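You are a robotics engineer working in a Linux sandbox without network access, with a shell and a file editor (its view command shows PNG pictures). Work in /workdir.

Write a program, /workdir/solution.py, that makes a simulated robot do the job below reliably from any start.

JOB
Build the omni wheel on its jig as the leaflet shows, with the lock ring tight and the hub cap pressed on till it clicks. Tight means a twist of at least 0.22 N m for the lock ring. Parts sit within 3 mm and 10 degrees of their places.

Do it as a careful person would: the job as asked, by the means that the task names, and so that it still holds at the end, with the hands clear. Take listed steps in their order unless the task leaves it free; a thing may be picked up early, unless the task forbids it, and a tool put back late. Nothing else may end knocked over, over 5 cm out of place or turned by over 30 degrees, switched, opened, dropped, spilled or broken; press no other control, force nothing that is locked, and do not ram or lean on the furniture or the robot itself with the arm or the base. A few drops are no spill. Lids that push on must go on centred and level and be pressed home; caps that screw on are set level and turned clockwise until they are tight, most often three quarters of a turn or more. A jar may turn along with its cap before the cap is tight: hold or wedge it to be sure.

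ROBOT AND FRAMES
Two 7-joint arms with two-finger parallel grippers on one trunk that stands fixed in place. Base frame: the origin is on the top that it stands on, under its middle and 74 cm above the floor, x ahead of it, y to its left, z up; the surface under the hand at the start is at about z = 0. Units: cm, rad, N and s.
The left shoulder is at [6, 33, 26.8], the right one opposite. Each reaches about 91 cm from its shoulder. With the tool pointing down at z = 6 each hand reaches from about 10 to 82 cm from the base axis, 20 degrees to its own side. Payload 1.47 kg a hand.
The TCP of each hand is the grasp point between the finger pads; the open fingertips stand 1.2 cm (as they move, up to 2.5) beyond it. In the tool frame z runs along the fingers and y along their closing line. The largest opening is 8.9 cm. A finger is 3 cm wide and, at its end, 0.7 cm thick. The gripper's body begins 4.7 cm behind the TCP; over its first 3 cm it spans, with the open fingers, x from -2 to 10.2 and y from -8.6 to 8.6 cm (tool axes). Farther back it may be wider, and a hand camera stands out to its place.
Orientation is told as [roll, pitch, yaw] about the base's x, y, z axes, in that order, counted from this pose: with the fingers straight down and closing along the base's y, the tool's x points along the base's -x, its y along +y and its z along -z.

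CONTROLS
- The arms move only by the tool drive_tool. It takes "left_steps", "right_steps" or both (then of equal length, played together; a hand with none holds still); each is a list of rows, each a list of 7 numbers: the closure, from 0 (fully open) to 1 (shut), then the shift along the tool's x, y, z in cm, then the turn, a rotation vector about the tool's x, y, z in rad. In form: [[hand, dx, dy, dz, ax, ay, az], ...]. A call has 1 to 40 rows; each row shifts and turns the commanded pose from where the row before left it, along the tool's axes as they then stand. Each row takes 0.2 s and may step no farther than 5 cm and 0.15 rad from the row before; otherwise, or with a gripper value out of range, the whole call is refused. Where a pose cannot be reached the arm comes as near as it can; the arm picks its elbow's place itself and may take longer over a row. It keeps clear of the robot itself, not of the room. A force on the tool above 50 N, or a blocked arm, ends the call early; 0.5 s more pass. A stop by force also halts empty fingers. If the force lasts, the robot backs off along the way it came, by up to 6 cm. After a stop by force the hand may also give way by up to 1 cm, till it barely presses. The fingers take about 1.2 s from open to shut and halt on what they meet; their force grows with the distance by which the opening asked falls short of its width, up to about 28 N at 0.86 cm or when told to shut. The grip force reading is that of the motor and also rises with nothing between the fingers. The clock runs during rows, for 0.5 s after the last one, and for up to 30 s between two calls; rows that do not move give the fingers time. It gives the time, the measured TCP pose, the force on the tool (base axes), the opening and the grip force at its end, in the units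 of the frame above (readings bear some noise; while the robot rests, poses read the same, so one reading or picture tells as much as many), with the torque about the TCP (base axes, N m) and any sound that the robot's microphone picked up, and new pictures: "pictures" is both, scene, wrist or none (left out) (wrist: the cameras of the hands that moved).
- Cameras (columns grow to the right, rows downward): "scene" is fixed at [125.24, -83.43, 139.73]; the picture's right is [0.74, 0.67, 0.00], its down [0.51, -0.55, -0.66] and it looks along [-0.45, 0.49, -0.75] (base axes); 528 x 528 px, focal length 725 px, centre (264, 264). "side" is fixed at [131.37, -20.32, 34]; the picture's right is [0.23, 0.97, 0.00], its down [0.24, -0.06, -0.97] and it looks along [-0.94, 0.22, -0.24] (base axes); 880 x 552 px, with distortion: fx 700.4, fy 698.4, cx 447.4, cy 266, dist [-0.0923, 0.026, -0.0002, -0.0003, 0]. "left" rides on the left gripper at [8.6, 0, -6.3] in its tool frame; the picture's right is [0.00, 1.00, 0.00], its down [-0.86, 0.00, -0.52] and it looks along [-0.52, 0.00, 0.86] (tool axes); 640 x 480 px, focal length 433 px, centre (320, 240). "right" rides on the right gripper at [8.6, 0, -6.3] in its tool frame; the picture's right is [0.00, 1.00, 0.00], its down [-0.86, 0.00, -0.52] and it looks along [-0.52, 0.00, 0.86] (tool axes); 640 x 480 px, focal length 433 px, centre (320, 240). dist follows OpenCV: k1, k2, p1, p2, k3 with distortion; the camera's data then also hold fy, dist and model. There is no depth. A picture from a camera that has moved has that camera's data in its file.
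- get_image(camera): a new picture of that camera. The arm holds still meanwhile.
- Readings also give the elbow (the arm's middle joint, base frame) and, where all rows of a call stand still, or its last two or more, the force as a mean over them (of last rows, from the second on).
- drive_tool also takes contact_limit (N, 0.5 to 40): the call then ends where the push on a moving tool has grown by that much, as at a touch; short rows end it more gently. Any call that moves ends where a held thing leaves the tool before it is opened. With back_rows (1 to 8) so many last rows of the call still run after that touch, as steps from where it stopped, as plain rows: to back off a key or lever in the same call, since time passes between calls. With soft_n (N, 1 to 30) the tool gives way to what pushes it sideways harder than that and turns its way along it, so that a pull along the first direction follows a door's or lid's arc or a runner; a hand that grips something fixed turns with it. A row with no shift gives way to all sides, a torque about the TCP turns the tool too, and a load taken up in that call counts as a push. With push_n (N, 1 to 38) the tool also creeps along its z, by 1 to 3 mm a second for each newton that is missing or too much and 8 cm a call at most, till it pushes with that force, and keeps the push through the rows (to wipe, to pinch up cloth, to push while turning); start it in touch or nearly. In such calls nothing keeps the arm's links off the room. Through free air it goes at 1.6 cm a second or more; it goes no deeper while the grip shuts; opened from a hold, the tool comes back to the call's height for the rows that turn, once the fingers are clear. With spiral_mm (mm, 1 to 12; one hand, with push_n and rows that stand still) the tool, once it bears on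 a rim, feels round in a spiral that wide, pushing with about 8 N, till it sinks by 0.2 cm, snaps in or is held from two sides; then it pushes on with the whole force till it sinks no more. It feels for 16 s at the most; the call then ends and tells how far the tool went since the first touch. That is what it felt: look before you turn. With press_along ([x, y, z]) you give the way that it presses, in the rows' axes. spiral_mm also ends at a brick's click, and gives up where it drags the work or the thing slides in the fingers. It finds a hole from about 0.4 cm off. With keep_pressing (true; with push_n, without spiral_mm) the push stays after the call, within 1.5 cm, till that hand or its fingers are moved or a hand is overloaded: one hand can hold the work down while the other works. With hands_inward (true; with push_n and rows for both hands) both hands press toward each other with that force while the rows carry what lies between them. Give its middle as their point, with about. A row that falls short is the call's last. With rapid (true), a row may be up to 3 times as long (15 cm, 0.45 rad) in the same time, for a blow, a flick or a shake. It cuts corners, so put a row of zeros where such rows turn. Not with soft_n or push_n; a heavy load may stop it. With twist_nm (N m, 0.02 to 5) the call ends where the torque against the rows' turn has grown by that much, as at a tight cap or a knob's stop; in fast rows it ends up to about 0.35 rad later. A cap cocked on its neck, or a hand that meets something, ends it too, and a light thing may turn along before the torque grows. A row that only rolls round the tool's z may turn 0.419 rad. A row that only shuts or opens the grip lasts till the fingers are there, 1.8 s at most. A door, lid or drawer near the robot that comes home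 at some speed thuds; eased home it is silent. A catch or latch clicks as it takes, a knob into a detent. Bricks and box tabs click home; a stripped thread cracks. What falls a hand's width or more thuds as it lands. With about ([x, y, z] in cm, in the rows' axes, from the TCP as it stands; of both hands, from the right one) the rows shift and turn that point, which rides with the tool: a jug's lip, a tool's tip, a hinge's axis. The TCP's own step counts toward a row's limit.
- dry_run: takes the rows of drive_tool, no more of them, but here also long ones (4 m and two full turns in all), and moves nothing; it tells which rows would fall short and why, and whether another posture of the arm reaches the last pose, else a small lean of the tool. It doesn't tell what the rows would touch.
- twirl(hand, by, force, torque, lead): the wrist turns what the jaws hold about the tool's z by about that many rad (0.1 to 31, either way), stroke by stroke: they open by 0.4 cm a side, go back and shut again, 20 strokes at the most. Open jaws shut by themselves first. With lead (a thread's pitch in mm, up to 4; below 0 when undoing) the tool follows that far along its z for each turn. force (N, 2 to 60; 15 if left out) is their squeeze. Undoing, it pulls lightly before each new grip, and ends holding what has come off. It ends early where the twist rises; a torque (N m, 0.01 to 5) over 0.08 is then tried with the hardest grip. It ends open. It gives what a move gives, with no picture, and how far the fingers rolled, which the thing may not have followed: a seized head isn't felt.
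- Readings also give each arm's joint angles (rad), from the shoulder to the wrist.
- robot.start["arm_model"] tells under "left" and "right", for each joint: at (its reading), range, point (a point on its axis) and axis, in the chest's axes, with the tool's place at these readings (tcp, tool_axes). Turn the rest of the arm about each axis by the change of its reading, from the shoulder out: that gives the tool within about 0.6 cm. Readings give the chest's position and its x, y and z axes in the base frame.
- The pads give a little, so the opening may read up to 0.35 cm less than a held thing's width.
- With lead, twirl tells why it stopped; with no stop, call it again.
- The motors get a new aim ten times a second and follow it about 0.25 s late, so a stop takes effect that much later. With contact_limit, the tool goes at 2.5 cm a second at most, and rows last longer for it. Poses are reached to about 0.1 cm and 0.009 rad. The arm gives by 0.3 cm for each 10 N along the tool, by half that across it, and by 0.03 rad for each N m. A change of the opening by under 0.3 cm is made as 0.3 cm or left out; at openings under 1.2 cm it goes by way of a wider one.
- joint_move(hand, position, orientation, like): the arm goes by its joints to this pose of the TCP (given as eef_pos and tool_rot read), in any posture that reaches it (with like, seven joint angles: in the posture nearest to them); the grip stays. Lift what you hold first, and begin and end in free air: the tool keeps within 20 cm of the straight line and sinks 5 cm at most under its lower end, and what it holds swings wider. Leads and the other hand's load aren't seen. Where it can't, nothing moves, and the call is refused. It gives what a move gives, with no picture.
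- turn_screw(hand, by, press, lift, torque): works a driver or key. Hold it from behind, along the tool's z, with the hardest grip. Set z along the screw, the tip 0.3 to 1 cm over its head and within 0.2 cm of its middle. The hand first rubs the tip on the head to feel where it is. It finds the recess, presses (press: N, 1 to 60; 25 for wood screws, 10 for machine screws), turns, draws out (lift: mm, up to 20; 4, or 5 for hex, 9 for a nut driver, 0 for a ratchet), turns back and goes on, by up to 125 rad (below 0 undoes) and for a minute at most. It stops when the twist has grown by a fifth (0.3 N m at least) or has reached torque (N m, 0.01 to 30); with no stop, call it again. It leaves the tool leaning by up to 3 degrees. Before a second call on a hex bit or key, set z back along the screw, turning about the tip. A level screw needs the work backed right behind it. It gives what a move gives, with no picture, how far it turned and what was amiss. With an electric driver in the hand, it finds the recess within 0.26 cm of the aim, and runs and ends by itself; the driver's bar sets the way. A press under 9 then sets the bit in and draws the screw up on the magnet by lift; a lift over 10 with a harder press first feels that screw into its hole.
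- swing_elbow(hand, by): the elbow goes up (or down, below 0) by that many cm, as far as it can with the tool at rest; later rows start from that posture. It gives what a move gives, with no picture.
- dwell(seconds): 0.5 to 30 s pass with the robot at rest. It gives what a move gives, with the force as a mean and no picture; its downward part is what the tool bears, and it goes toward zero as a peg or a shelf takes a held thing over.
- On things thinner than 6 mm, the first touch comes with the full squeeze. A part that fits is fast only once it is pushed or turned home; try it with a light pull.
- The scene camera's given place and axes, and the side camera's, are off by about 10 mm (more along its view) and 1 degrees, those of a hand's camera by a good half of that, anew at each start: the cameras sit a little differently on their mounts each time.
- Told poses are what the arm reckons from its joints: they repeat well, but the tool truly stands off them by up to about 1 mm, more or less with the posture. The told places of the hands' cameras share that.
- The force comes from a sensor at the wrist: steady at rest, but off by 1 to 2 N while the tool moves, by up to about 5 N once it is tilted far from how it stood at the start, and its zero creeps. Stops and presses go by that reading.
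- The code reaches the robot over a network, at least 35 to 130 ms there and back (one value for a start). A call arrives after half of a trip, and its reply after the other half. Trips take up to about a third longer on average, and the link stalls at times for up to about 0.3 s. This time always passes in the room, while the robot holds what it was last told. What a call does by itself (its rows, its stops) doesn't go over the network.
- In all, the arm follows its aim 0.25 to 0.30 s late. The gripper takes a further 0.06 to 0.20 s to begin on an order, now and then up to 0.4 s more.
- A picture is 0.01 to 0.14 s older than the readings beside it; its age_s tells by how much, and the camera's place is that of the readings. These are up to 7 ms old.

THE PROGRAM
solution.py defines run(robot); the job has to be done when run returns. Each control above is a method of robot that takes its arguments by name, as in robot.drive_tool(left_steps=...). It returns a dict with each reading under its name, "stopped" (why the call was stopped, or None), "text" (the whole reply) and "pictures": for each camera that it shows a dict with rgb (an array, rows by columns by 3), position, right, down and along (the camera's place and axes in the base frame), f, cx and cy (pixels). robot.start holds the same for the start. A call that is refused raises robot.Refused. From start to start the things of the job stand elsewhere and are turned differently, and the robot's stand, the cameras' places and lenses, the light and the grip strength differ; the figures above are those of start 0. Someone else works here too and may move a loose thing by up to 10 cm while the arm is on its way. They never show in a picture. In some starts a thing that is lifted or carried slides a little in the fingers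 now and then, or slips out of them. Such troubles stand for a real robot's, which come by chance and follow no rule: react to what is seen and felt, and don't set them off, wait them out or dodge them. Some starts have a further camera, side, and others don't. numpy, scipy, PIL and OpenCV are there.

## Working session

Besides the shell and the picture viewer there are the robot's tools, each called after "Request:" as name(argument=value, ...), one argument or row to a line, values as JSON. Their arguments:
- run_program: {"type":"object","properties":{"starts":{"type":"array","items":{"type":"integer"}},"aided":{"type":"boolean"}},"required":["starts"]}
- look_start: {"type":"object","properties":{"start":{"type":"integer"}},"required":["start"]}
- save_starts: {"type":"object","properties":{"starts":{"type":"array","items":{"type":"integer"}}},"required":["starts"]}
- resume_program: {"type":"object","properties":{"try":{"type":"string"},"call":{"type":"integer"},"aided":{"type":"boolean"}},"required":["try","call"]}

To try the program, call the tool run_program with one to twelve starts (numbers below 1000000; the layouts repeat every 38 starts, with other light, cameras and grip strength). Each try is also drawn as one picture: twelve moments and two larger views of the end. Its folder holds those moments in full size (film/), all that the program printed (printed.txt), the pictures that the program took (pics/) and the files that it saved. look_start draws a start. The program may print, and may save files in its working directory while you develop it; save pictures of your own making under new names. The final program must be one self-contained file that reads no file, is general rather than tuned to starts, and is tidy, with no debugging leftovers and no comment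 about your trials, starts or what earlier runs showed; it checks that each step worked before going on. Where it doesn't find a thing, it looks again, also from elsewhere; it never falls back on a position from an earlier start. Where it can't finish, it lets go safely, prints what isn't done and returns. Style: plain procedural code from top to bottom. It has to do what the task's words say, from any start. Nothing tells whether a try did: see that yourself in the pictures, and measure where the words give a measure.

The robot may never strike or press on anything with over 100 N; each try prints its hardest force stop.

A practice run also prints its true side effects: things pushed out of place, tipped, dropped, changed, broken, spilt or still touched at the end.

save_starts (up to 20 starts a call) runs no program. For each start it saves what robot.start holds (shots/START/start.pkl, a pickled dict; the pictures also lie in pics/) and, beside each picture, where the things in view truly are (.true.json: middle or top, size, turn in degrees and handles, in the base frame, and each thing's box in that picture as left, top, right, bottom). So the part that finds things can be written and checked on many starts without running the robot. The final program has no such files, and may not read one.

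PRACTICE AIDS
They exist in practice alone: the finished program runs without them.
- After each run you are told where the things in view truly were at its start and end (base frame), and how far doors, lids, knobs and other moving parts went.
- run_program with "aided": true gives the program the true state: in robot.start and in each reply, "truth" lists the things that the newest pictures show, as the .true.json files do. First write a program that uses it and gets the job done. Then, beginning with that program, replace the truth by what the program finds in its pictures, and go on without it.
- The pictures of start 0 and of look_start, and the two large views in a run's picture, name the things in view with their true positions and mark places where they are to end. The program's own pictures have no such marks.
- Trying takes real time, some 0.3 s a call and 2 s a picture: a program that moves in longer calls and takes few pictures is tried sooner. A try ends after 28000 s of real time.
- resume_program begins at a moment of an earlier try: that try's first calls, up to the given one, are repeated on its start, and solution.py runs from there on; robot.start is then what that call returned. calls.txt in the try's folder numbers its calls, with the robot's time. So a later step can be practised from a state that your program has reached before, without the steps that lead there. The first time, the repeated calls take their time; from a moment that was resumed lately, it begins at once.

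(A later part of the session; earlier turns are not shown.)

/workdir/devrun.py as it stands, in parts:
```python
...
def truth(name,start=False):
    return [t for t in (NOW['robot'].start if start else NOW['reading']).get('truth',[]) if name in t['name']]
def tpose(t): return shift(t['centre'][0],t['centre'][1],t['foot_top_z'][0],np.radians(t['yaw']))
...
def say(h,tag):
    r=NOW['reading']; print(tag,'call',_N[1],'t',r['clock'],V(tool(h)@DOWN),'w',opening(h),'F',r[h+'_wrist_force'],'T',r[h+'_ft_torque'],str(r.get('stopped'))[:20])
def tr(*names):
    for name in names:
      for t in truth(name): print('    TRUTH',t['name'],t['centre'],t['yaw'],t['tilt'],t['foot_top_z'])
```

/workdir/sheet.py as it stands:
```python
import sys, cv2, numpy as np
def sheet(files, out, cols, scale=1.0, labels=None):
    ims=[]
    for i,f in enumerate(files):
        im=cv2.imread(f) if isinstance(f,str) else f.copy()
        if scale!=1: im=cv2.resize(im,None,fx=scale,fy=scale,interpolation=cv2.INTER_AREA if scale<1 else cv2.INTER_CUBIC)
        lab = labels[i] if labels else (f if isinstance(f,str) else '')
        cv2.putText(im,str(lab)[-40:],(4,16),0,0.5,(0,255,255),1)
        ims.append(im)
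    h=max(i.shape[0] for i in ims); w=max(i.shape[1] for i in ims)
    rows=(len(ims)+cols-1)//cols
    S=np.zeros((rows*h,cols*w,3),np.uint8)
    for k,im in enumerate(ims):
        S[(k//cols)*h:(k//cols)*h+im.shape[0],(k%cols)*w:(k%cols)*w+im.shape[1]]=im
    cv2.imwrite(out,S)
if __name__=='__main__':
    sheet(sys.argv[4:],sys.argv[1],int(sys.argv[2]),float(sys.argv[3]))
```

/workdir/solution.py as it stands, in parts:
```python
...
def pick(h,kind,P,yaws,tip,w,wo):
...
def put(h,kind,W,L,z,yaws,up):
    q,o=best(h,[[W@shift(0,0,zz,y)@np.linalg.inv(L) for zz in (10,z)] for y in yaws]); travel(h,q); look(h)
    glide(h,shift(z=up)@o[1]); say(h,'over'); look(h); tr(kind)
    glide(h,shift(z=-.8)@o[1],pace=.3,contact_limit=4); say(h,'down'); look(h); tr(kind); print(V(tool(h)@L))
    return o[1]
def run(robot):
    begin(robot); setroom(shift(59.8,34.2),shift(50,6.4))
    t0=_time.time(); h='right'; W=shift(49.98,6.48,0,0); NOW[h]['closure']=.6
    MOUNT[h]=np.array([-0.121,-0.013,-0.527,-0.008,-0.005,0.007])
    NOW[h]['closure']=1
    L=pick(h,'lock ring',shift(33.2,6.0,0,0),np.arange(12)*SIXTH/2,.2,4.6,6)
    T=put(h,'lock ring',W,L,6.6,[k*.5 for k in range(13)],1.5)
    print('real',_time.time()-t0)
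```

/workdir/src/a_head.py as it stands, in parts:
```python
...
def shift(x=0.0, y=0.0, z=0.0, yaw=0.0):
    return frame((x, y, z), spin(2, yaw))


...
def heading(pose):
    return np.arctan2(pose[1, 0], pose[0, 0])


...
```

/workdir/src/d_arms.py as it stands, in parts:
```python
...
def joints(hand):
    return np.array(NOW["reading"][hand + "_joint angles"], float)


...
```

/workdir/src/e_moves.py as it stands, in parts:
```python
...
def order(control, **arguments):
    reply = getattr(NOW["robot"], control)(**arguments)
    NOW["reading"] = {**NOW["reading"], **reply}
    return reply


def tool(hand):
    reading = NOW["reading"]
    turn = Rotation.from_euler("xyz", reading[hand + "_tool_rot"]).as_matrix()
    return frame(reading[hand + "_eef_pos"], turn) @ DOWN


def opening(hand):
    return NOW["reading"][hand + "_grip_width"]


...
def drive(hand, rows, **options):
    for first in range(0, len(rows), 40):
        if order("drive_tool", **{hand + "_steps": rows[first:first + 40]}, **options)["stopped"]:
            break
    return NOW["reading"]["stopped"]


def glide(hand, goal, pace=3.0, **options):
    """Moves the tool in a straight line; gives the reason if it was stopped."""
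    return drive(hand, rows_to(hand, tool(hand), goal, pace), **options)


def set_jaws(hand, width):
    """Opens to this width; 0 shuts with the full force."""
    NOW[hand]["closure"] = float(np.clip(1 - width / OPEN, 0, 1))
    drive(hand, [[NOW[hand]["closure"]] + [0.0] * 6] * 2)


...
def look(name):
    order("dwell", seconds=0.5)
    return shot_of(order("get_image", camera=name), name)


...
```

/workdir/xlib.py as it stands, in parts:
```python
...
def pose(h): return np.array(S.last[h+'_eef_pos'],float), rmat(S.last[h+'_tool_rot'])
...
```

Request:
resume_program(
  try="runs/011_start0",
  call=129,
  aided=true,
)

```text
start 0: the program ran to its end; ended at 174 s after 25 calls; force stops 0; side effects: omni hub is still touched; picture: runs/012_start0/film.png
truly, at the start (base frame, cm): wheel hub middle [41.3, -13.4, 2.8], turned 65.0 degrees; grooved plate middle [24.0, -11.8, 0.5], turned -27.0 degrees; cover plate middle [18.3, 11.4, 0.7], turned -5.0 degrees; roller middle [66.2, 2.9, 2.4], turned -87.0 degrees; roller middle [74.2, 3.2, 2.4], turned 93.0 degrees; roller middle [65.9, 7.9, 2.4], turned -87.0 degrees; roller middle [73.9, 8.2, 2.4], turned 93.0 degrees; roller middle [65.7, 12.9, 2.4], turned -87.0 degrees; roller middle [73.7, 13.3, 2.4], turned -87.0 degrees; lock ring middle [32.8, 3.6, 0.6], turned 109.0 degrees; hub cap middle [71.5, -20.3, 0.8], turned -43.0 degrees; wheel leaflet middle [59.8, 34.2, 13.3], turned 0.0 degrees; roller board middle [69.9, 8.0, 0.7], turned 3.0 degrees
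truly, at the end (base frame, cm): wheel hub middle [50.0, 6.5, 5.3], turned 60.0 degrees; grooved plate middle [50.0, 6.5, 4.1], turned -60.0 degrees; cover plate middle [50.0, 6.5, 5.3], turned -60.0 degrees; roller middle [47.5, 2.0, 4.3], turned -119.0 degrees; roller middle [74.2, 3.2, 2.4], turned 93.0 degrees; roller middle [65.9, 7.9, 2.4], turned -87.0 degrees; roller middle [73.9, 8.2, 2.4], turned 93.0 degrees; roller middle [65.7, 12.9, 2.4], turned -87.0 degrees; roller middle [73.7, 13.3, 2.4], turned -87.0 degrees; lock ring middle [34.2, 4.7, 0.6], turned 98.0 degrees; hub cap middle [71.5, -20.3, 0.8], turned -43.0 degrees; roller board middle [69.9, 8.0, 0.7], turned 3.0 degrees; wheel leaflet middle [59.8, 34.2, 13.3], turned 0.0 degrees
  [1 drive_tool t=152.3] heard: thud
   cost 0.02 [ 0.962  0.366  0.     2.224 -0.     0.552 -1.133]
dict_keys(['stopped', 'text', 'taken', 'truth', 'pictures']) taken
lock ring [33.2  6.   0.   0.   0.   0. ] [33.1  5.6  0.   0.   0.   0. ] 0.0
[33.1  5.6  0.   0.   0.   0. ] 0.0
  [8 drive_tool t=159.5] stopped in row 2 (right hand): the force on the tool changed by as much as was asked; the commanded pose now lies on the row's line, as far along as the tool got
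at call 8 t 159.5 [33.17   5.65   3.14  -0.005 -0.005 -1.051] w 6.03 F [-0.7, -0.1, 0.8] T [-0.07, -0.02, 0.0] stopped in row 2 (ri
grip call 11 t 162.8 [33.27   5.69   3.49  -0.002 -0.003 -1.049] w 0.0 F [-1.3, -0.7, 8.5] T [-0.04, -0.01, 0.01] None
    TRUTH lock ring [34.2, 4.8, 0.5] 98.0 0 [0.0, 1.1]
  [14 drive_tool t=164.9] stopped in row 3 (right hand): the held thing left the tool; the commanded pose is now the measured one
lift call 16 t 165.9 [33.07   5.54   8.84  -0.004 -0.003 -1.051] w 0.0 F [0.2, 0.4, -0.4] T [-0.07, 0.02, -0.01] None
    TRUTH lock ring [34.2, 4.7, 0.6] 98.0 0 [0.0, 1.1]
in hand [ 0.  0.  0.  0.  0. -0.] 0.0 [ 0.017 -0.192  3.49  -1.572 -2.717  0.002]
   cost 0.09 [ 0.735  0.544 -0.005  1.671 -0.     0.928 -1.079]
over call 20 t 169.4 [50.18   6.52  11.66  -0.003 -0.    -1.335] w 0.0 F [-0.3, 0.6, -0.1] T [-0.09, -0.04, -0.02] None
    TRUTH lock ring [34.2, 4.7, 0.6] 98.0 0 [0.0, 1.1]
  [23 drive_tool t=172.4] stopped in row 6 (right hand): the force on the tool changed by as much as was asked; the commanded pose now lies on the row's line, as far along as the tool got
down call 23 t 172.4 [50.22   6.56  10.48  -0.001 -0.002 -1.335] w 0.0 F [0.0, 0.9, 0.1] T [-0.1, -0.01, 0.0] stopped in row 6 (ri
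    TRUTH lock ring [34.2, 4.7, 0.6] 98.0 0 [0.0, 1.1]
[50.031  6.485  6.99   0.001  0.    -0.286]
real 24.2737774848938
```

```bash
cd /workdir && python - <<'E'
s=open('solution.py').read()
a=s.index("    L=pick(h,'lock")
s=s[:a]+'''    set_jaws(h,6); look('scene')
    L=pick(h,'lock ring',tpose(truth('lock ring')[0]),np.arange(12)*SIXTH/2,.2,4.6,6)
    if opening(h)<4: return
    T=put(h,'lock ring',W,L,6.6,[k*.5 for k in range(13)],1.5)
    print('real',_time.time()-t0)
'''
open('solution.py','w').write(s)
E
sed -n 143,147p runs/012_start0/calls.txt
```

```text
143 164.9 s drive_tool
144 165.9 s dwell
145 166.0 s get_image
146 167.5 s joint_move
147 168.6 s dwell
```

Request:
resume_program(
  try="runs/012_start0",
  call=145,
  aided=true,
)

```text
start 0: the program ran to its end; ended at 191 s after 28 calls; force stops 0; side effects: omni ring is still touched; picture: runs/013_start0/film.png
truly, at the start (base frame, cm): wheel hub middle [41.3, -13.4, 2.8], turned 65.0 degrees; grooved plate middle [24.0, -11.8, 0.5], turned -27.0 degrees; cover plate middle [18.3, 11.4, 0.7], turned -5.0 degrees; roller middle [66.2, 2.9, 2.4], turned -87.0 degrees; roller middle [74.2, 3.2, 2.4], turned 93.0 degrees; roller middle [65.9, 7.9, 2.4], turned -87.0 degrees; roller middle [73.9, 8.2, 2.4], turned 93.0 degrees; roller middle [65.7, 12.9, 2.4], turned -87.0 degrees; roller middle [73.7, 13.3, 2.4], turned -87.0 degrees; lock ring middle [32.8, 3.6, 0.6], turned 109.0 degrees; hub cap middle [71.5, -20.3, 0.8], turned -43.0 degrees; wheel leaflet middle [59.8, 34.2, 13.3], turned 0.0 degrees; roller board middle [69.9, 8.0, 0.7], turned 3.0 degrees
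truly, at the end (base frame, cm): wheel hub middle [50.0, 6.5, 5.3], turned 60.0 degrees; grooved plate middle [50.0, 6.5, 4.2], turned -60.0 degrees; cover plate middle [50.0, 6.4, 5.3], turned -60.0 degrees; roller middle [47.5, 1.9, 4.3], turned -120.0 degrees; roller middle [74.2, 3.2, 2.4], turned 93.0 degrees; roller middle [65.9, 7.9, 2.4], turned -87.0 degrees; roller middle [73.9, 8.2, 2.4], turned 93.0 degrees; roller middle [65.7, 12.9, 2.4], turned -87.0 degrees; roller middle [73.7, 13.3, 2.4], turned -87.0 degrees; lock ring middle [50.0, 6.5, 7.5], turned 86.0 degrees; hub cap middle [71.5, -20.3, 0.8], turned -43.0 degrees; roller board middle [69.9, 8.0, 0.7], turned 3.0 degrees; wheel leaflet middle [59.8, 34.2, 13.3], turned 0.0 degrees
dict_keys(['stopped', 'text', 'taken', 'truth', 'pictures']) taken
   cost 0.03 [ 0.929  0.354 -0.     2.242  0.     0.545 -1.305]
lock ring [34.2   4.7   0.    0.    0.    1.71] [34.126  4.726  0.     0.     0.     1.71 ] 0.9900990099009901
[34.1    4.732  0.     0.     0.     1.71 ] 1.0
at call 11 t 177.3 [34.13   4.7    2.43   0.001  0.003 -0.911] w 5.96 F [-0.1, 0.5, -0.3] T [-0.08, -0.02, 0.0] None
grip call 14 t 180.1 [34.15   4.72   2.47   0.001  0.003 -0.911] w 4.61 F [-0.3, 0.4, 0.0] T [-0.07, -0.04, 0.0] None
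    TRUTH lock ring [34.2, 4.7, 0.6] 98.0 0 [0.0, 1.1]
lift call 19 t 183.7 [34.07   4.76  13.53   0.001  0.003 -0.911] w 4.61 F [-0.2, 0.4, -0.5] T [-0.07, -0.04, 0.0] None
    TRUTH lock ring [34.1, 4.8, 11.6] 98.0 0 [11.0, 12.1]
in hand [-0.009 -0.022 -0.055  0.013 -0.005 -0.   ] 0.8264462809917356 [ 0.033 -0.032  2.47   3.035  0.808  0.005]
   cost 0.08 [ 0.725  0.553  0.005  1.689 -0.     0.899 -1.29 ]
over call 23 t 187.3 [50.09   6.53  10.58   0.001  0.002 -1.121] w 4.61 F [-0.3, 0.2, -0.7] T [-0.04, -0.05, 0.0] None
    TRUTH lock ring [50.1, 6.5, 8.6] 86.0 0 [8.1, 9.2]
  [26 drive_tool t=190.3] stopped in row 7 (right hand): the force on the tool changed by as much as was asked; the commanded pose now lies on the row's line, as far along as the tool got
down call 26 t 190.3 [50.03   6.51   9.37   0.002  0.004 -1.121] w 4.61 F [-0.2, 0.7, 0.0] T [-0.08, -0.01, 0.0] stopped in row 7 (ri
    TRUTH lock ring [50.0, 6.5, 7.5] 86.0 0 [6.9, 8.0]
[49.956  6.489  6.9    0.001 -0.003  1.501]
real 42.48729944229126
```

```bash
cd /workdir && tail -2 runs/013_start0/calls.txt && python - <<'E'
s=open('solution.py').read()
a=s.index("    set_jaws(h,6); look('scene')")
s=s[:a]+'''    print(joints(h))
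    for k in range(3):
        drive(h,[[1,0,0,0,0,0,.25]]*5,push_n=4,twist_nm=.3); say(h,'turn'); print(joints(h)[6]); look(h); tr('lock ring')
    for k in range(4):
        r=order('twirl',hand=h,by=6.3,force=20,torque=.35,lead=2); say(h,'twirl'); print(joints(h)[6]); look(h); tr('lock ring')
    print(r['text'])
    print('real',_time.time()-t0)
'''
open('solution.py','w').write(s)
E
```

```text
172 191.4 s dwell
173 191.4 s get_image
```

Request:
resume_program(
  try="runs/013_start0",
  call=173,
  aided=true,
)

```text
start 0: the program ran to its end; ended at 321 s after 21 calls; force stops 0; side effects: none; picture: runs/014_start0/film.png
truly, at the start (base frame, cm): wheel hub middle [41.3, -13.4, 2.8], turned 65.0 degrees; grooved plate middle [24.0, -11.8, 0.5], turned -27.0 degrees; cover plate middle [18.3, 11.4, 0.7], turned -5.0 degrees; roller middle [66.2, 2.9, 2.4], turned -87.0 degrees; roller middle [74.2, 3.2, 2.4], turned 93.0 degrees; roller middle [65.9, 7.9, 2.4], turned -87.0 degrees; roller middle [73.9, 8.2, 2.4], turned 93.0 degrees; roller middle [65.7, 12.9, 2.4], turned -87.0 degrees; roller middle [73.7, 13.3, 2.4], turned -87.0 degrees; lock ring middle [32.8, 3.6, 0.6], turned 109.0 degrees; hub cap middle [71.5, -20.3, 0.8], turned -43.0 degrees; wheel leaflet middle [59.8, 34.2, 13.3], turned 0.0 degrees; roller board middle [69.9, 8.0, 0.7], turned 3.0 degrees
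truly, at the end (base frame, cm): wheel hub middle [50.0, 6.5, 5.3], turned 55.0 degrees; grooved plate middle [50.0, 6.5, 4.2], turned -65.0 degrees; cover plate middle [50.0, 6.5, 5.3], turned -65.0 degrees; roller middle [47.1, 2.2, 4.3], turned -125.0 degrees; roller middle [74.2, 3.2, 2.4], turned 93.0 degrees; roller middle [65.9, 7.9, 2.4], turned -87.0 degrees; roller middle [73.9, 8.2, 2.4], turned 93.0 degrees; roller middle [65.7, 12.9, 2.4], turned -87.0 degrees; roller middle [73.7, 13.3, 2.4], turned -87.0 degrees; lock ring middle [50.0, 6.5, 6.8], turned -126.0 degrees; hub cap middle [71.5, -20.3, 0.8], turned -43.0 degrees; roller board middle [69.9, 8.0, 0.7], turned 3.0 degrees; wheel leaflet middle [59.8, 34.2, 13.3], turned 0.0 degrees
[ 0.693  0.546  0.044  1.691 -0.023  0.901 -1.278]
turn call 1 t 193.1 [50.05   6.47   9.35   0.007  0.007 -2.372] w 4.61 F [-1.2, 1.0, 3.9] T [-0.08, -0.05, 0.03] None
-0.11
dict_keys(['stopped', 'text', 'taken', 'truth', 'pictures']) taken
    TRUTH lock ring [50.0, 6.5, 7.4] 14.0 0 [6.9, 8.0]
turn call 4 t 195.8 [50.06   6.44   9.32   0.002 -0.003  2.66 ] w 4.61 F [-1.5, 0.8, 3.2] T [-0.1, 0.08, 0.03] None
1.052
    TRUTH lock ring [50.0, 6.5, 7.4] -57.0 0 [6.8, 8.0]
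turn call 7 t 198.6 [50.     6.42   9.29   0.004 -0.004  1.409] w 4.61 F [-1.9, 0.2, 3.6] T [-0.04, -0.02, 0.04] None
2.208
    TRUTH lock ring [50.0, 6.5, 7.4] -129.0 0 [6.8, 7.9]
  [10 twirl t=228.4] fingers rolled: 6.301 | strokes: 3
twirl call 10 t 228.4 [49.97   6.45   9.24   0.001 -0.015  1.393] w 6.8 F [0.1, 0.6, -0.4] T [-0.09, 0.01, 0.0] None
2.323
    TRUTH lock ring [50.0, 6.5, 7.2] -129.0 0 [6.7, 7.8]
  [13 twirl t=258.8] fingers rolled: 6.301 | strokes: 3
twirl call 13 t 258.8 [49.98   6.42   9.18  -0.008 -0.014  1.372] w 6.8 F [0.0, 0.3, 0.1] T [-0.06, -0.01, 0.0] None
2.382
    TRUTH lock ring [50.0, 6.5, 7.1] -129.0 0 [6.5, 7.6]
  [16 twirl t=289.6] fingers rolled: 6.301 | strokes: 3
twirl call 16 t 289.6 [49.87   6.41   9.16  -0.007 -0.015  1.351] w 6.76 F [-0.1, 0.6, -0.2] T [-0.09, -0.01, 0.0] None
2.419
    TRUTH lock ring [50.0, 6.5, 6.9] -128.0 0 [6.4, 7.5]
  [19 twirl t=320.1] fingers rolled: 6.301 | strokes: 3
twirl call 19 t 320.1 [49.94   6.47   9.11  -0.008 -0.006  1.337] w 6.76 F [0.1, 0.4, 0.0] T [-0.06, 0.01, -0.01] None
2.443
    TRUTH lock ring [50.0, 6.5, 6.8] -126.0 0 [6.2, 7.3]
clock: 320.1
left_eef_pos: [35.92, 39.07, 47.42]
left_tool_rot: [0.004, 0.002, 1.74]
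left_wrist_force: [0.1, 0.1, 0.2]
left_mean force: [0.04, 0.02, 0.23]
left_ft_torque: [-0.01, 0.04, 0.0]
left_grip_width: 8.88
left_grip_force: 0.1
left_joint angles: [-0.166, -0.447, -0.023, 1.747, -0.009, 1.845, -1.59]
left_elbow: [-1.89, 31.8, 55.5]
right_eef_pos: [49.94, 6.47, 9.11]
right_tool_rot: [-0.009, 0.0, 1.337]
right_wrist_force: [0.1, 0.4, 0.0]
right_mean force: [0.14, 0.4, 0.08]
right_ft_torque: [-0.06, 0.01, -0.01]
right_grip_width: 6.76
right_grip_force: 0.0
right_joint angles: [0.93, 0.56, -0.234, 1.693, 0.15, 0.901, 2.443]
right_elbow: [18.9, -17.8, 48.91]
chest position: [-0.0, -0.01, 26.79]
chest axes: [[1.0, 0.0, 0.0], [0.0, 1.0, 0.0], [0.0, 0.0, 1.0]]
fingers rolled: 6.301
strokes: 3
real 320.2951533794403
```

```bash
cd /workdir && cat runs/014_start0/printed.txt
```

```text
[ 0.693  0.546  0.044  1.691 -0.023  0.901 -1.278]
turn call 1 t 193.1 [50.05   6.47   9.35   0.007  0.007 -2.372] w 4.61 F [-1.2, 1.0, 3.9] T [-0.08, -0.05, 0.03] None
-0.11
dict_keys(['stopped', 'text', 'taken', 'truth', 'pictures']) taken
    TRUTH lock ring [50.0, 6.5, 7.4] 14.0 0 [6.9, 8.0]
turn call 4 t 195.8 [50.06   6.44   9.32   0.002 -0.003  2.66 ] w 4.61 F [-1.5, 0.8, 3.2] T [-0.1, 0.08, 0.03] None
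1.052
    TRUTH lock ring [50.0, 6.5, 7.4] -57.0 0 [6.8, 8.0]
turn call 7 t 198.6 [50.     6.42   9.29   0.004 -0.004  1.409] w 4.61 F [-1.9, 0.2, 3.6] T [-0.04, -0.02, 0.04] None
2.208
    TRUTH lock ring [50.0, 6.5, 7.4] -129.0 0 [6.8, 7.9]
  [10 twirl t=228.4] fingers rolled: 6.301 | strokes: 3
twirl call 10 t 228.4 [49.97   6.45   9.24   0.001 -0.015  1.393] w 6.8 F [0.1, 0.6, -0.4] T [-0.09, 0.01, 0.0] None
2.323
    TRUTH lock ring [50.0, 6.5, 7.2] -129.0 0 [6.7, 7.8]
  [13 twirl t=258.8] fingers rolled: 6.301 | strokes: 3
twirl call 13 t 258.8 [49.98   6.42   9.18  -0.008 -0.014  1.372] w 6.8 F [0.0, 0.3, 0.1] T [-0.06, -0.01, 0.0] None
2.382
    TRUTH lock ring [50.0, 6.5, 7.1] -129.0 0 [6.5, 7.6]
  [16 twirl t=289.6] fingers rolled: 6.301 | strokes: 3
twirl call 16 t 289.6 [49.87   6.41   9.16  -0.007 -0.015  1.351] w 6.76 F [-0.1, 0.6, -0.2] T [-0.09, -0.01, 0.0] None
2.419
    TRUTH lock ring [50.0, 6.5, 6.9] -128.0 0 [6.4, 7.5]
  [19 twirl t=320.1] fingers rolled: 6.301 | strokes: 3
twirl call 19 t 320.1 [49.94   6.47   9.11  -0.008 -0.006  1.337] w 6.76 F [0.1, 0.4, 0.0] T [-0.06, 0.01, -0.01] None
2.443
    TRUTH lock ring [50.0, 6.5, 6.8] -126.0 0 [6.2, 7.3]
clock: 320.1
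left_eef_pos: [35.92, 39.07, 47.42]
left_tool_rot: [0.004, 0.002, 1.74]
left_wrist_force: [0.1, 0.1, 0.2]
left_mean force: [0.04, 0.02, 0.23]
left_ft_torque: [-0.01, 0.04, 0.0]
left_grip_width: 8.88
left_grip_force: 0.1
left_joint angles: [-0.166, -0.447, -0.023, 1.747, -0.009, 1.845, -1.59]
left_elbow: [-1.89, 31.8, 55.5]
right_eef_pos: [49.94, 6.47, 9.11]
right_tool_rot: [-0.009, 0.0, 1.337]
right_wrist_force: [0.1, 0.4, 0.0]
right_mean force: [0.14, 0.4, 0.08]
right_ft_torque: [-0.06, 0.01, -0.01]
right_grip_width: 6.76
right_grip_force: 0.0
right_joint angles: [0.93, 0.56, -0.234, 1.693, 0.15, 0.901, 2.443]
right_elbow: [18.9, -17.8, 48.91]
chest position: [-0.0, -0.01, 26.79]
chest axes: [[1.0, 0.0, 0.0], [0.0, 1.0, 0.0], [0.0, 0.0, 1.0]]
fingers rolled: 6.301
strokes: 3
real 320.2951533794403
```

```bash
cd /workdir && tail -1 runs/014_start0/calls.txt && python - <<'E'
s=open('solution.py').read()
a=s.index("    print(joints(h))")
s=s[:a]+'''    NOW[h]['closure']=1-6.8/OPEN
    glide(h,shift(49.98,6.47,8.8,heading(tool(h)@DOWN))@DOWN)
    r=order('twirl',hand=h,by=16,force=20,torque=.35,lead=1.5); say(h,'twirl'); print(joints(h)[6]); look(h); tr('lock ring','cover','hub'); print(r['text'].split('chest axes')[-1], _time.time()-t0)
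    set_jaws(h,6.5); glide(h,shift(z=8)@tool(h)); look(h)
    L=pick(h,'hub cap',shift(71.5,-20.3,0,0),np.arange(12)*SIXTH/2,.4,2.8,4.5)
    if opening(h)<2: return
    T=put(h,'hub cap',W,L,7.1,[k*.5 for k in range(13)],1.5)
    print('real',_time.time()-t0)
'''
open('solution.py','w').write(s)
E
```

```text
194 321.2 s get_image
```

Request:
resume_program(
  try="runs/014_start0",
  call=194,
  aided=true,
)

```text
start 0: the program ran to its end; ended at 400 s after 33 calls; force stops 0; side effects: omni cap is still touched; picture: runs/015_start0/film.png
truly, at the start (base frame, cm): wheel hub middle [41.3, -13.4, 2.8], turned 65.0 degrees; grooved plate middle [24.0, -11.8, 0.5], turned -27.0 degrees; cover plate middle [18.3, 11.4, 0.7], turned -5.0 degrees; roller middle [66.2, 2.9, 2.4], turned -87.0 degrees; roller middle [74.2, 3.2, 2.4], turned 93.0 degrees; roller middle [65.9, 7.9, 2.4], turned -87.0 degrees; roller middle [73.9, 8.2, 2.4], turned 93.0 degrees; roller middle [65.7, 12.9, 2.4], turned -87.0 degrees; roller middle [73.7, 13.3, 2.4], turned -87.0 degrees; lock ring middle [32.8, 3.6, 0.6], turned 109.0 degrees; hub cap middle [71.5, -20.3, 0.8], turned -43.0 degrees; wheel leaflet middle [59.8, 34.2, 13.3], turned 0.0 degrees; roller board middle [69.9, 8.0, 0.7], turned 3.0 degrees
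truly, at the end (base frame, cm): wheel hub middle [50.0, 6.5, 5.3], turned 56.0 degrees; grooved plate middle [50.0, 6.5, 4.1], turned -65.0 degrees; cover plate middle [50.0, 6.5, 5.3], turned -65.0 degrees; roller middle [47.1, 2.2, 4.3], turned -124.0 degrees; roller middle [74.2, 3.2, 2.4], turned 93.0 degrees; roller middle [65.9, 7.9, 2.4], turned -87.0 degrees; roller middle [73.9, 8.2, 2.4], turned 93.0 degrees; roller middle [65.7, 12.9, 2.4], turned -87.0 degrees; roller middle [73.7, 13.3, 2.4], turned -87.0 degrees; lock ring middle [50.0, 6.5, 6.5], turned 57.0 degrees; hub cap middle [50.0, 6.6, 8.7], turned -15.0 degrees; roller board middle [69.9, 8.0, 0.7], turned 3.0 degrees; wheel leaflet middle [59.8, 34.2, 13.3], turned 0.0 degrees
  [2 twirl t=371.6] fingers rolled: 9.442 | strokes: 5 | stopped: the twist at the wrist rose to the torque asked for
twirl call 2 t 371.6 [49.99   6.47   8.73  -0.001 -0.012  2.04 ] w 6.8 F [-0.2, 0.7, -0.2] T [-0.1, -0.04, -0.01] the twist at the wri
1.785
dict_keys(['stopped', 'text', 'taken', 'truth', 'pictures']) taken
    TRUTH lock ring [50.0, 6.5, 6.5] 56.0 0 [6.0, 7.1]
    TRUTH cover plate [50.0, 6.5, 5.3] -65.0 0 [4.6, 6.0]
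    TRUTH wheel hub [50.0, 6.5, 5.3] 56.0 0 [2.5, 8.1]
    TRUTH hub cap [71.5, -20.3, 0.8] -43.0 0 [0.0, 1.5]
: [[1.0, 0.0, 0.0], [0.0, 1.0, 0.0], [0.0, 0.0, 1.0]]
fingers rolled: 9.442
strokes: 5
stopped: the twist at the wrist rose to the torque asked for 93.46710991859436
   cost 0.1 [ 0.192  0.917 -0.     1.252  0.     0.972  1.762]
hub cap [ 71.5 -20.3   0.    0.    0.    0. ] [ 71.431 -20.372   0.      0.      0.      0.   ] 0.5757575757575758
[ 71.437 -20.371   0.      0.      0.      0.   ] 0.5421686746987951
at call 16 t 386.5 [ 71.49  -20.58    2.86    0.      0.005   1.569] w 4.48 F [-0.3, 0.4, -0.2] T [-0.06, -0.06, -0.01] None
grip call 19 t 389.3 [ 71.48  -20.55    2.86    0.001   0.007   1.576] w 2.76 F [-0.7, 0.5, -0.2] T [-0.08, -0.11, 0.0] None
    TRUTH hub cap [71.5, -20.3, 0.8] -43.0 0 [0.0, 1.5]
lift call 24 t 393.1 [ 71.39  -20.34   13.86   -0.002  -0.004   1.567] w 2.76 F [-0.4, 0.6, -0.3] T [-0.09, -0.06, 0.0] None
    TRUTH hub cap [71.4, -20.0, 11.7] -44.0 1 [11.0, 12.5]
in hand [ 0.002  0.332 -0.433 -0.03   0.001 -0.   ] 0.9850746268656716 [-0.191  0.028  2.859 -2.223  2.211  0.001]
   cost 0.1 [ 0.734  0.544 -0.005  1.674  0.     0.929  1.795]
over call 28 t 396.7 [50.12   6.31  11.52  -0.001  0.003  2.077] w 2.76 F [-0.5, 0.4, -0.2] T [-0.07, -0.09, -0.01] None
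    TRUTH hub cap [50.0, 6.6, 9.4] -15.0 0 [8.6, 10.2]
  [31 drive_tool t=399.3] stopped in row 5 (right hand): the force on the tool changed by as much as was asked; the commanded pose now lies on the row's line, as far along as the tool got
down call 31 t 399.3 [50.13   6.36  10.81  -0.002  0.007  2.077] w 2.76 F [-0.2, -0.3, -0.2] T [-0.09, -0.06, -0.01] stopped in row 5 (ri
    TRUTH hub cap [50.0, 6.6, 8.7] -15.0 0 [8.0, 9.5]
[50.009  6.518  7.96   0.    -0.001  0.501]
real 117.62181425094604
```

```bash
cd /workdir; head -20 runs/015_start0/printed.txt
```

```text
  [2 twirl t=371.6] fingers rolled: 9.442 | strokes: 5 | stopped: the twist at the wrist rose to the torque asked for
twirl call 2 t 371.6 [49.99   6.47   8.73  -0.001 -0.012  2.04 ] w 6.8 F [-0.2, 0.7, -0.2] T [-0.1, -0.04, -0.01] the twist at the wri
1.785
dict_keys(['stopped', 'text', 'taken', 'truth', 'pictures']) taken
    TRUTH lock ring [50.0, 6.5, 6.5] 56.0 0 [6.0, 7.1]
    TRUTH cover plate [50.0, 6.5, 5.3] -65.0 0 [4.6, 6.0]
    TRUTH wheel hub [50.0, 6.5, 5.3] 56.0 0 [2.5, 8.1]
    TRUTH hub cap [71.5, -20.3, 0.8] -43.0 0 [0.0, 1.5]
: [[1.0, 0.0, 0.0], [0.0, 1.0, 0.0], [0.0, 0.0, 1.0]]
fingers rolled: 9.442
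strokes: 5
stopped: the twist at the wrist rose to the torque asked for 93.46710991859436
   cost 0.1 [ 0.192  0.917 -0.     1.252  0.     0.972  1.762]
hub cap [ 71.5 -20.3   0.    0.    0.    0. ] [ 71.431 -20.372   0.      0.      0.      0.   ] 0.5757575757575758
[ 71.437 -20.371   0.      0.      0.      0.   ] 0.5421686746987951
at call 16 t 386.5 [ 71.49  -20.58    2.86    0.      0.005   1.569] w 4.48 F [-0.3, 0.4, -0.2] T [-0.06, -0.06, -0.01] None
grip call 19 t 389.3 [ 71.48  -20.55    2.86    0.001   0.007   1.576] w 2.76 F [-0.7, 0.5, -0.2] T [-0.08, -0.11, 0.0] None
    TRUTH hub cap [71.5, -20.3, 0.8] -43.0 0 [0.0, 1.5]
lift call 24 t 393.1 [ 71.39  -20.34   13.86   -0.002  -0.004   1.567] w 2.76 F [-0.4, 0.6, -0.3] T [-0.09, -0.06, 0.0] None
    TRUTH hub cap [71.4, -20.0, 11.7] -44.0 1 [11.0, 12.5]
```

```bash
cd /workdir && tail -1 runs/015_start0/calls.txt && python - <<'E'
s=open('solution.py').read()
a=s.index("    NOW[h]['closure']=1-6.8/OPEN")
s=s[:a]+'''    NOW[h]['closure']=1
    for f in (5,10,15,20,25,30):
        r=order('drive_tool',right_steps=[[1,0,0,0,0,0,0]]*8,push_n=f); say(h,f'push{f}'); look(h); tr('hub cap'); print({k:r[k] for k in r if 'heard' in k or 'sound' in k})
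    set_jaws(h,4.5); glide(h,shift(z=7)@tool(h)); look(h); tr('hub cap'); look('side')
    print('real',_time.time()-t0)
'''
open('solution.py','w').write(s)
E
```

```text
227 400.4 s get_image
```

Request:
resume_program(
  try="runs/015_start0",
  call=227,
  aided=true,
)

```text
start 0: the program ran to its end; ended at 426 s after 24 calls; force stops 0; side effects: none; picture: runs/016_start0/film.png
truly, at the start (base frame, cm): wheel hub middle [41.3, -13.4, 2.8], turned 65.0 degrees; grooved plate middle [24.0, -11.8, 0.5], turned -27.0 degrees; cover plate middle [18.3, 11.4, 0.7], turned -5.0 degrees; roller middle [66.2, 2.9, 2.4], turned -87.0 degrees; roller middle [74.2, 3.2, 2.4], turned 93.0 degrees; roller middle [65.9, 7.9, 2.4], turned -87.0 degrees; roller middle [73.9, 8.2, 2.4], turned 93.0 degrees; roller middle [65.7, 12.9, 2.4], turned -87.0 degrees; roller middle [73.7, 13.3, 2.4], turned -87.0 degrees; lock ring middle [32.8, 3.6, 0.6], turned 109.0 degrees; hub cap middle [71.5, -20.3, 0.8], turned -43.0 degrees; wheel leaflet middle [59.8, 34.2, 13.3], turned 0.0 degrees; roller board middle [69.9, 8.0, 0.7], turned 3.0 degrees
truly, at the end (base frame, cm): wheel hub middle [50.0, 6.5, 5.3], turned 56.0 degrees; grooved plate middle [50.0, 6.5, 4.1], turned -64.0 degrees; cover plate middle [50.0, 6.5, 5.3], turned -64.0 degrees; roller middle [47.1, 2.2, 4.3], turned -124.0 degrees; roller middle [74.2, 3.2, 2.4], turned 93.0 degrees; roller middle [65.9, 7.9, 2.4], turned -87.0 degrees; roller middle [73.9, 8.2, 2.4], turned 93.0 degrees; roller middle [65.7, 12.9, 2.4], turned -87.0 degrees; roller middle [73.7, 13.3, 2.4], turned -87.0 degrees; lock ring middle [50.0, 6.5, 6.5], turned 57.0 degrees; hub cap middle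 [50.0, 6.5, 8.2], turned -16.0 degrees; roller board middle [69.9, 8.0, 0.7], turned 3.0 degrees; wheel leaflet middle [59.8, 34.2, 13.3], turned 0.0 degrees
push5 call 1 t 402.6 [50.13   6.35  10.37  -0.003  0.005  2.075] w 2.76 F [-0.6, -1.8, 4.5] T [-0.1, -0.06, 0.0] None
dict_keys(['stopped', 'text', 'taken', 'truth', 'pictures']) taken
    TRUTH hub cap [50.0, 6.6, 8.3] -15.0 0 [7.5, 9.0]
{}
  [4 drive_tool t=406.0] heard: snap
push10 call 4 t 406.0 [50.13   6.32  10.28   0.001  0.009  2.075] w 2.76 F [-2.6, -4.2, 9.8] T [-0.16, 0.06, 0.02] None
    TRUTH hub cap [50.0, 6.6, 8.2] -15.0 0 [7.4, 8.9]
{'heard': 'snap'}
push15 call 7 t 409.3 [50.17   6.36  10.27  -0.001  0.008  2.077] w 2.76 F [-4.9, -5.9, 15.9] T [-0.21, 0.11, 0.04] None
    TRUTH hub cap [50.1, 6.6, 8.2] -15.0 1 [7.4, 9.0]
{}
push20 call 10 t 412.6 [50.18   6.42   9.8    0.001  0.006  2.079] w 2.76 F [-7.1, -6.5, 18.9] T [-0.2, 0.16, 0.05] None
    TRUTH hub cap [50.1, 6.6, 8.2] -16.0 1 [7.4, 9.0]
{}
push25 call 13 t 416.0 [50.14   6.41   9.58   0.     0.01   2.079] w 2.72 F [-9.5, -8.8, 24.3] T [-0.29, 0.26, 0.04] None
    TRUTH hub cap [50.1, 6.6, 8.2] -16.0 1 [7.4, 8.9]
{}
push30 call 16 t 419.3 [50.16   6.43   9.57   0.003  0.012  2.079] w 2.72 F [-11.4, -10.6, 29.4] T [-0.41, 0.39, 0.07] None
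    TRUTH hub cap [50.1, 6.6, 8.2] -16.0 1 [7.4, 8.9]
{}
    TRUTH hub cap [50.0, 6.5, 8.2] -16.0 0 [7.4, 8.9]
real 38.312549352645874
```

```bash
cd /workdir; cat runs/016_start0/printed.txt
```

```text
push5 call 1 t 402.6 [50.13   6.35  10.37  -0.003  0.005  2.075] w 2.76 F [-0.6, -1.8, 4.5] T [-0.1, -0.06, 0.0] None
dict_keys(['stopped', 'text', 'taken', 'truth', 'pictures']) taken
    TRUTH hub cap [50.0, 6.6, 8.3] -15.0 0 [7.5, 9.0]
{}
  [4 drive_tool t=406.0] heard: snap
push10 call 4 t 406.0 [50.13   6.32  10.28   0.001  0.009  2.075] w 2.76 F [-2.6, -4.2, 9.8] T [-0.16, 0.06, 0.02] None
    TRUTH hub cap [50.0, 6.6, 8.2] -15.0 0 [7.4, 8.9]
{'heard': 'snap'}
push15 call 7 t 409.3 [50.17   6.36  10.27  -0.001  0.008  2.077] w 2.76 F [-4.9, -5.9, 15.9] T [-0.21, 0.11, 0.04] None
    TRUTH hub cap [50.1, 6.6, 8.2] -15.0 1 [7.4, 9.0]
{}
push20 call 10 t 412.6 [50.18   6.42   9.8    0.001  0.006  2.079] w 2.76 F [-7.1, -6.5, 18.9] T [-0.2, 0.16, 0.05] None
    TRUTH hub cap [50.1, 6.6, 8.2] -16.0 1 [7.4, 9.0]
{}
push25 call 13 t 416.0 [50.14   6.41   9.58   0.     0.01   2.079] w 2.72 F [-9.5, -8.8, 24.3] T [-0.29, 0.26, 0.04] None
    TRUTH hub cap [50.1, 6.6, 8.2] -16.0 1 [7.4, 8.9]
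{}
push30 call 16 t 419.3 [50.16   6.43   9.57   0.003  0.012  2.079] w 2.72 F [-11.4, -10.6, 29.4] T [-0.41, 0.39, 0.07] None
    TRUTH hub cap [50.1, 6.6, 8.2] -16.0 1 [7.4, 8.9]
{}
    TRUTH hub cap [50.0, 6.5, 8.2] -16.0 0 [7.4, 8.9]
real 38.312549352645874
```

```bash
cd /workdir
python sheet.py /tmp/a.png 5 0.75 $(for i in $(seq 0 19); do echo shots/$i/pics/000_scene.png; done); python sheet.py /tmp/b.png 5 0.75 $(for i in $(seq 20 37); do echo shots/$i/pics/000_scene.png; done)
```

```text
(no output)
```

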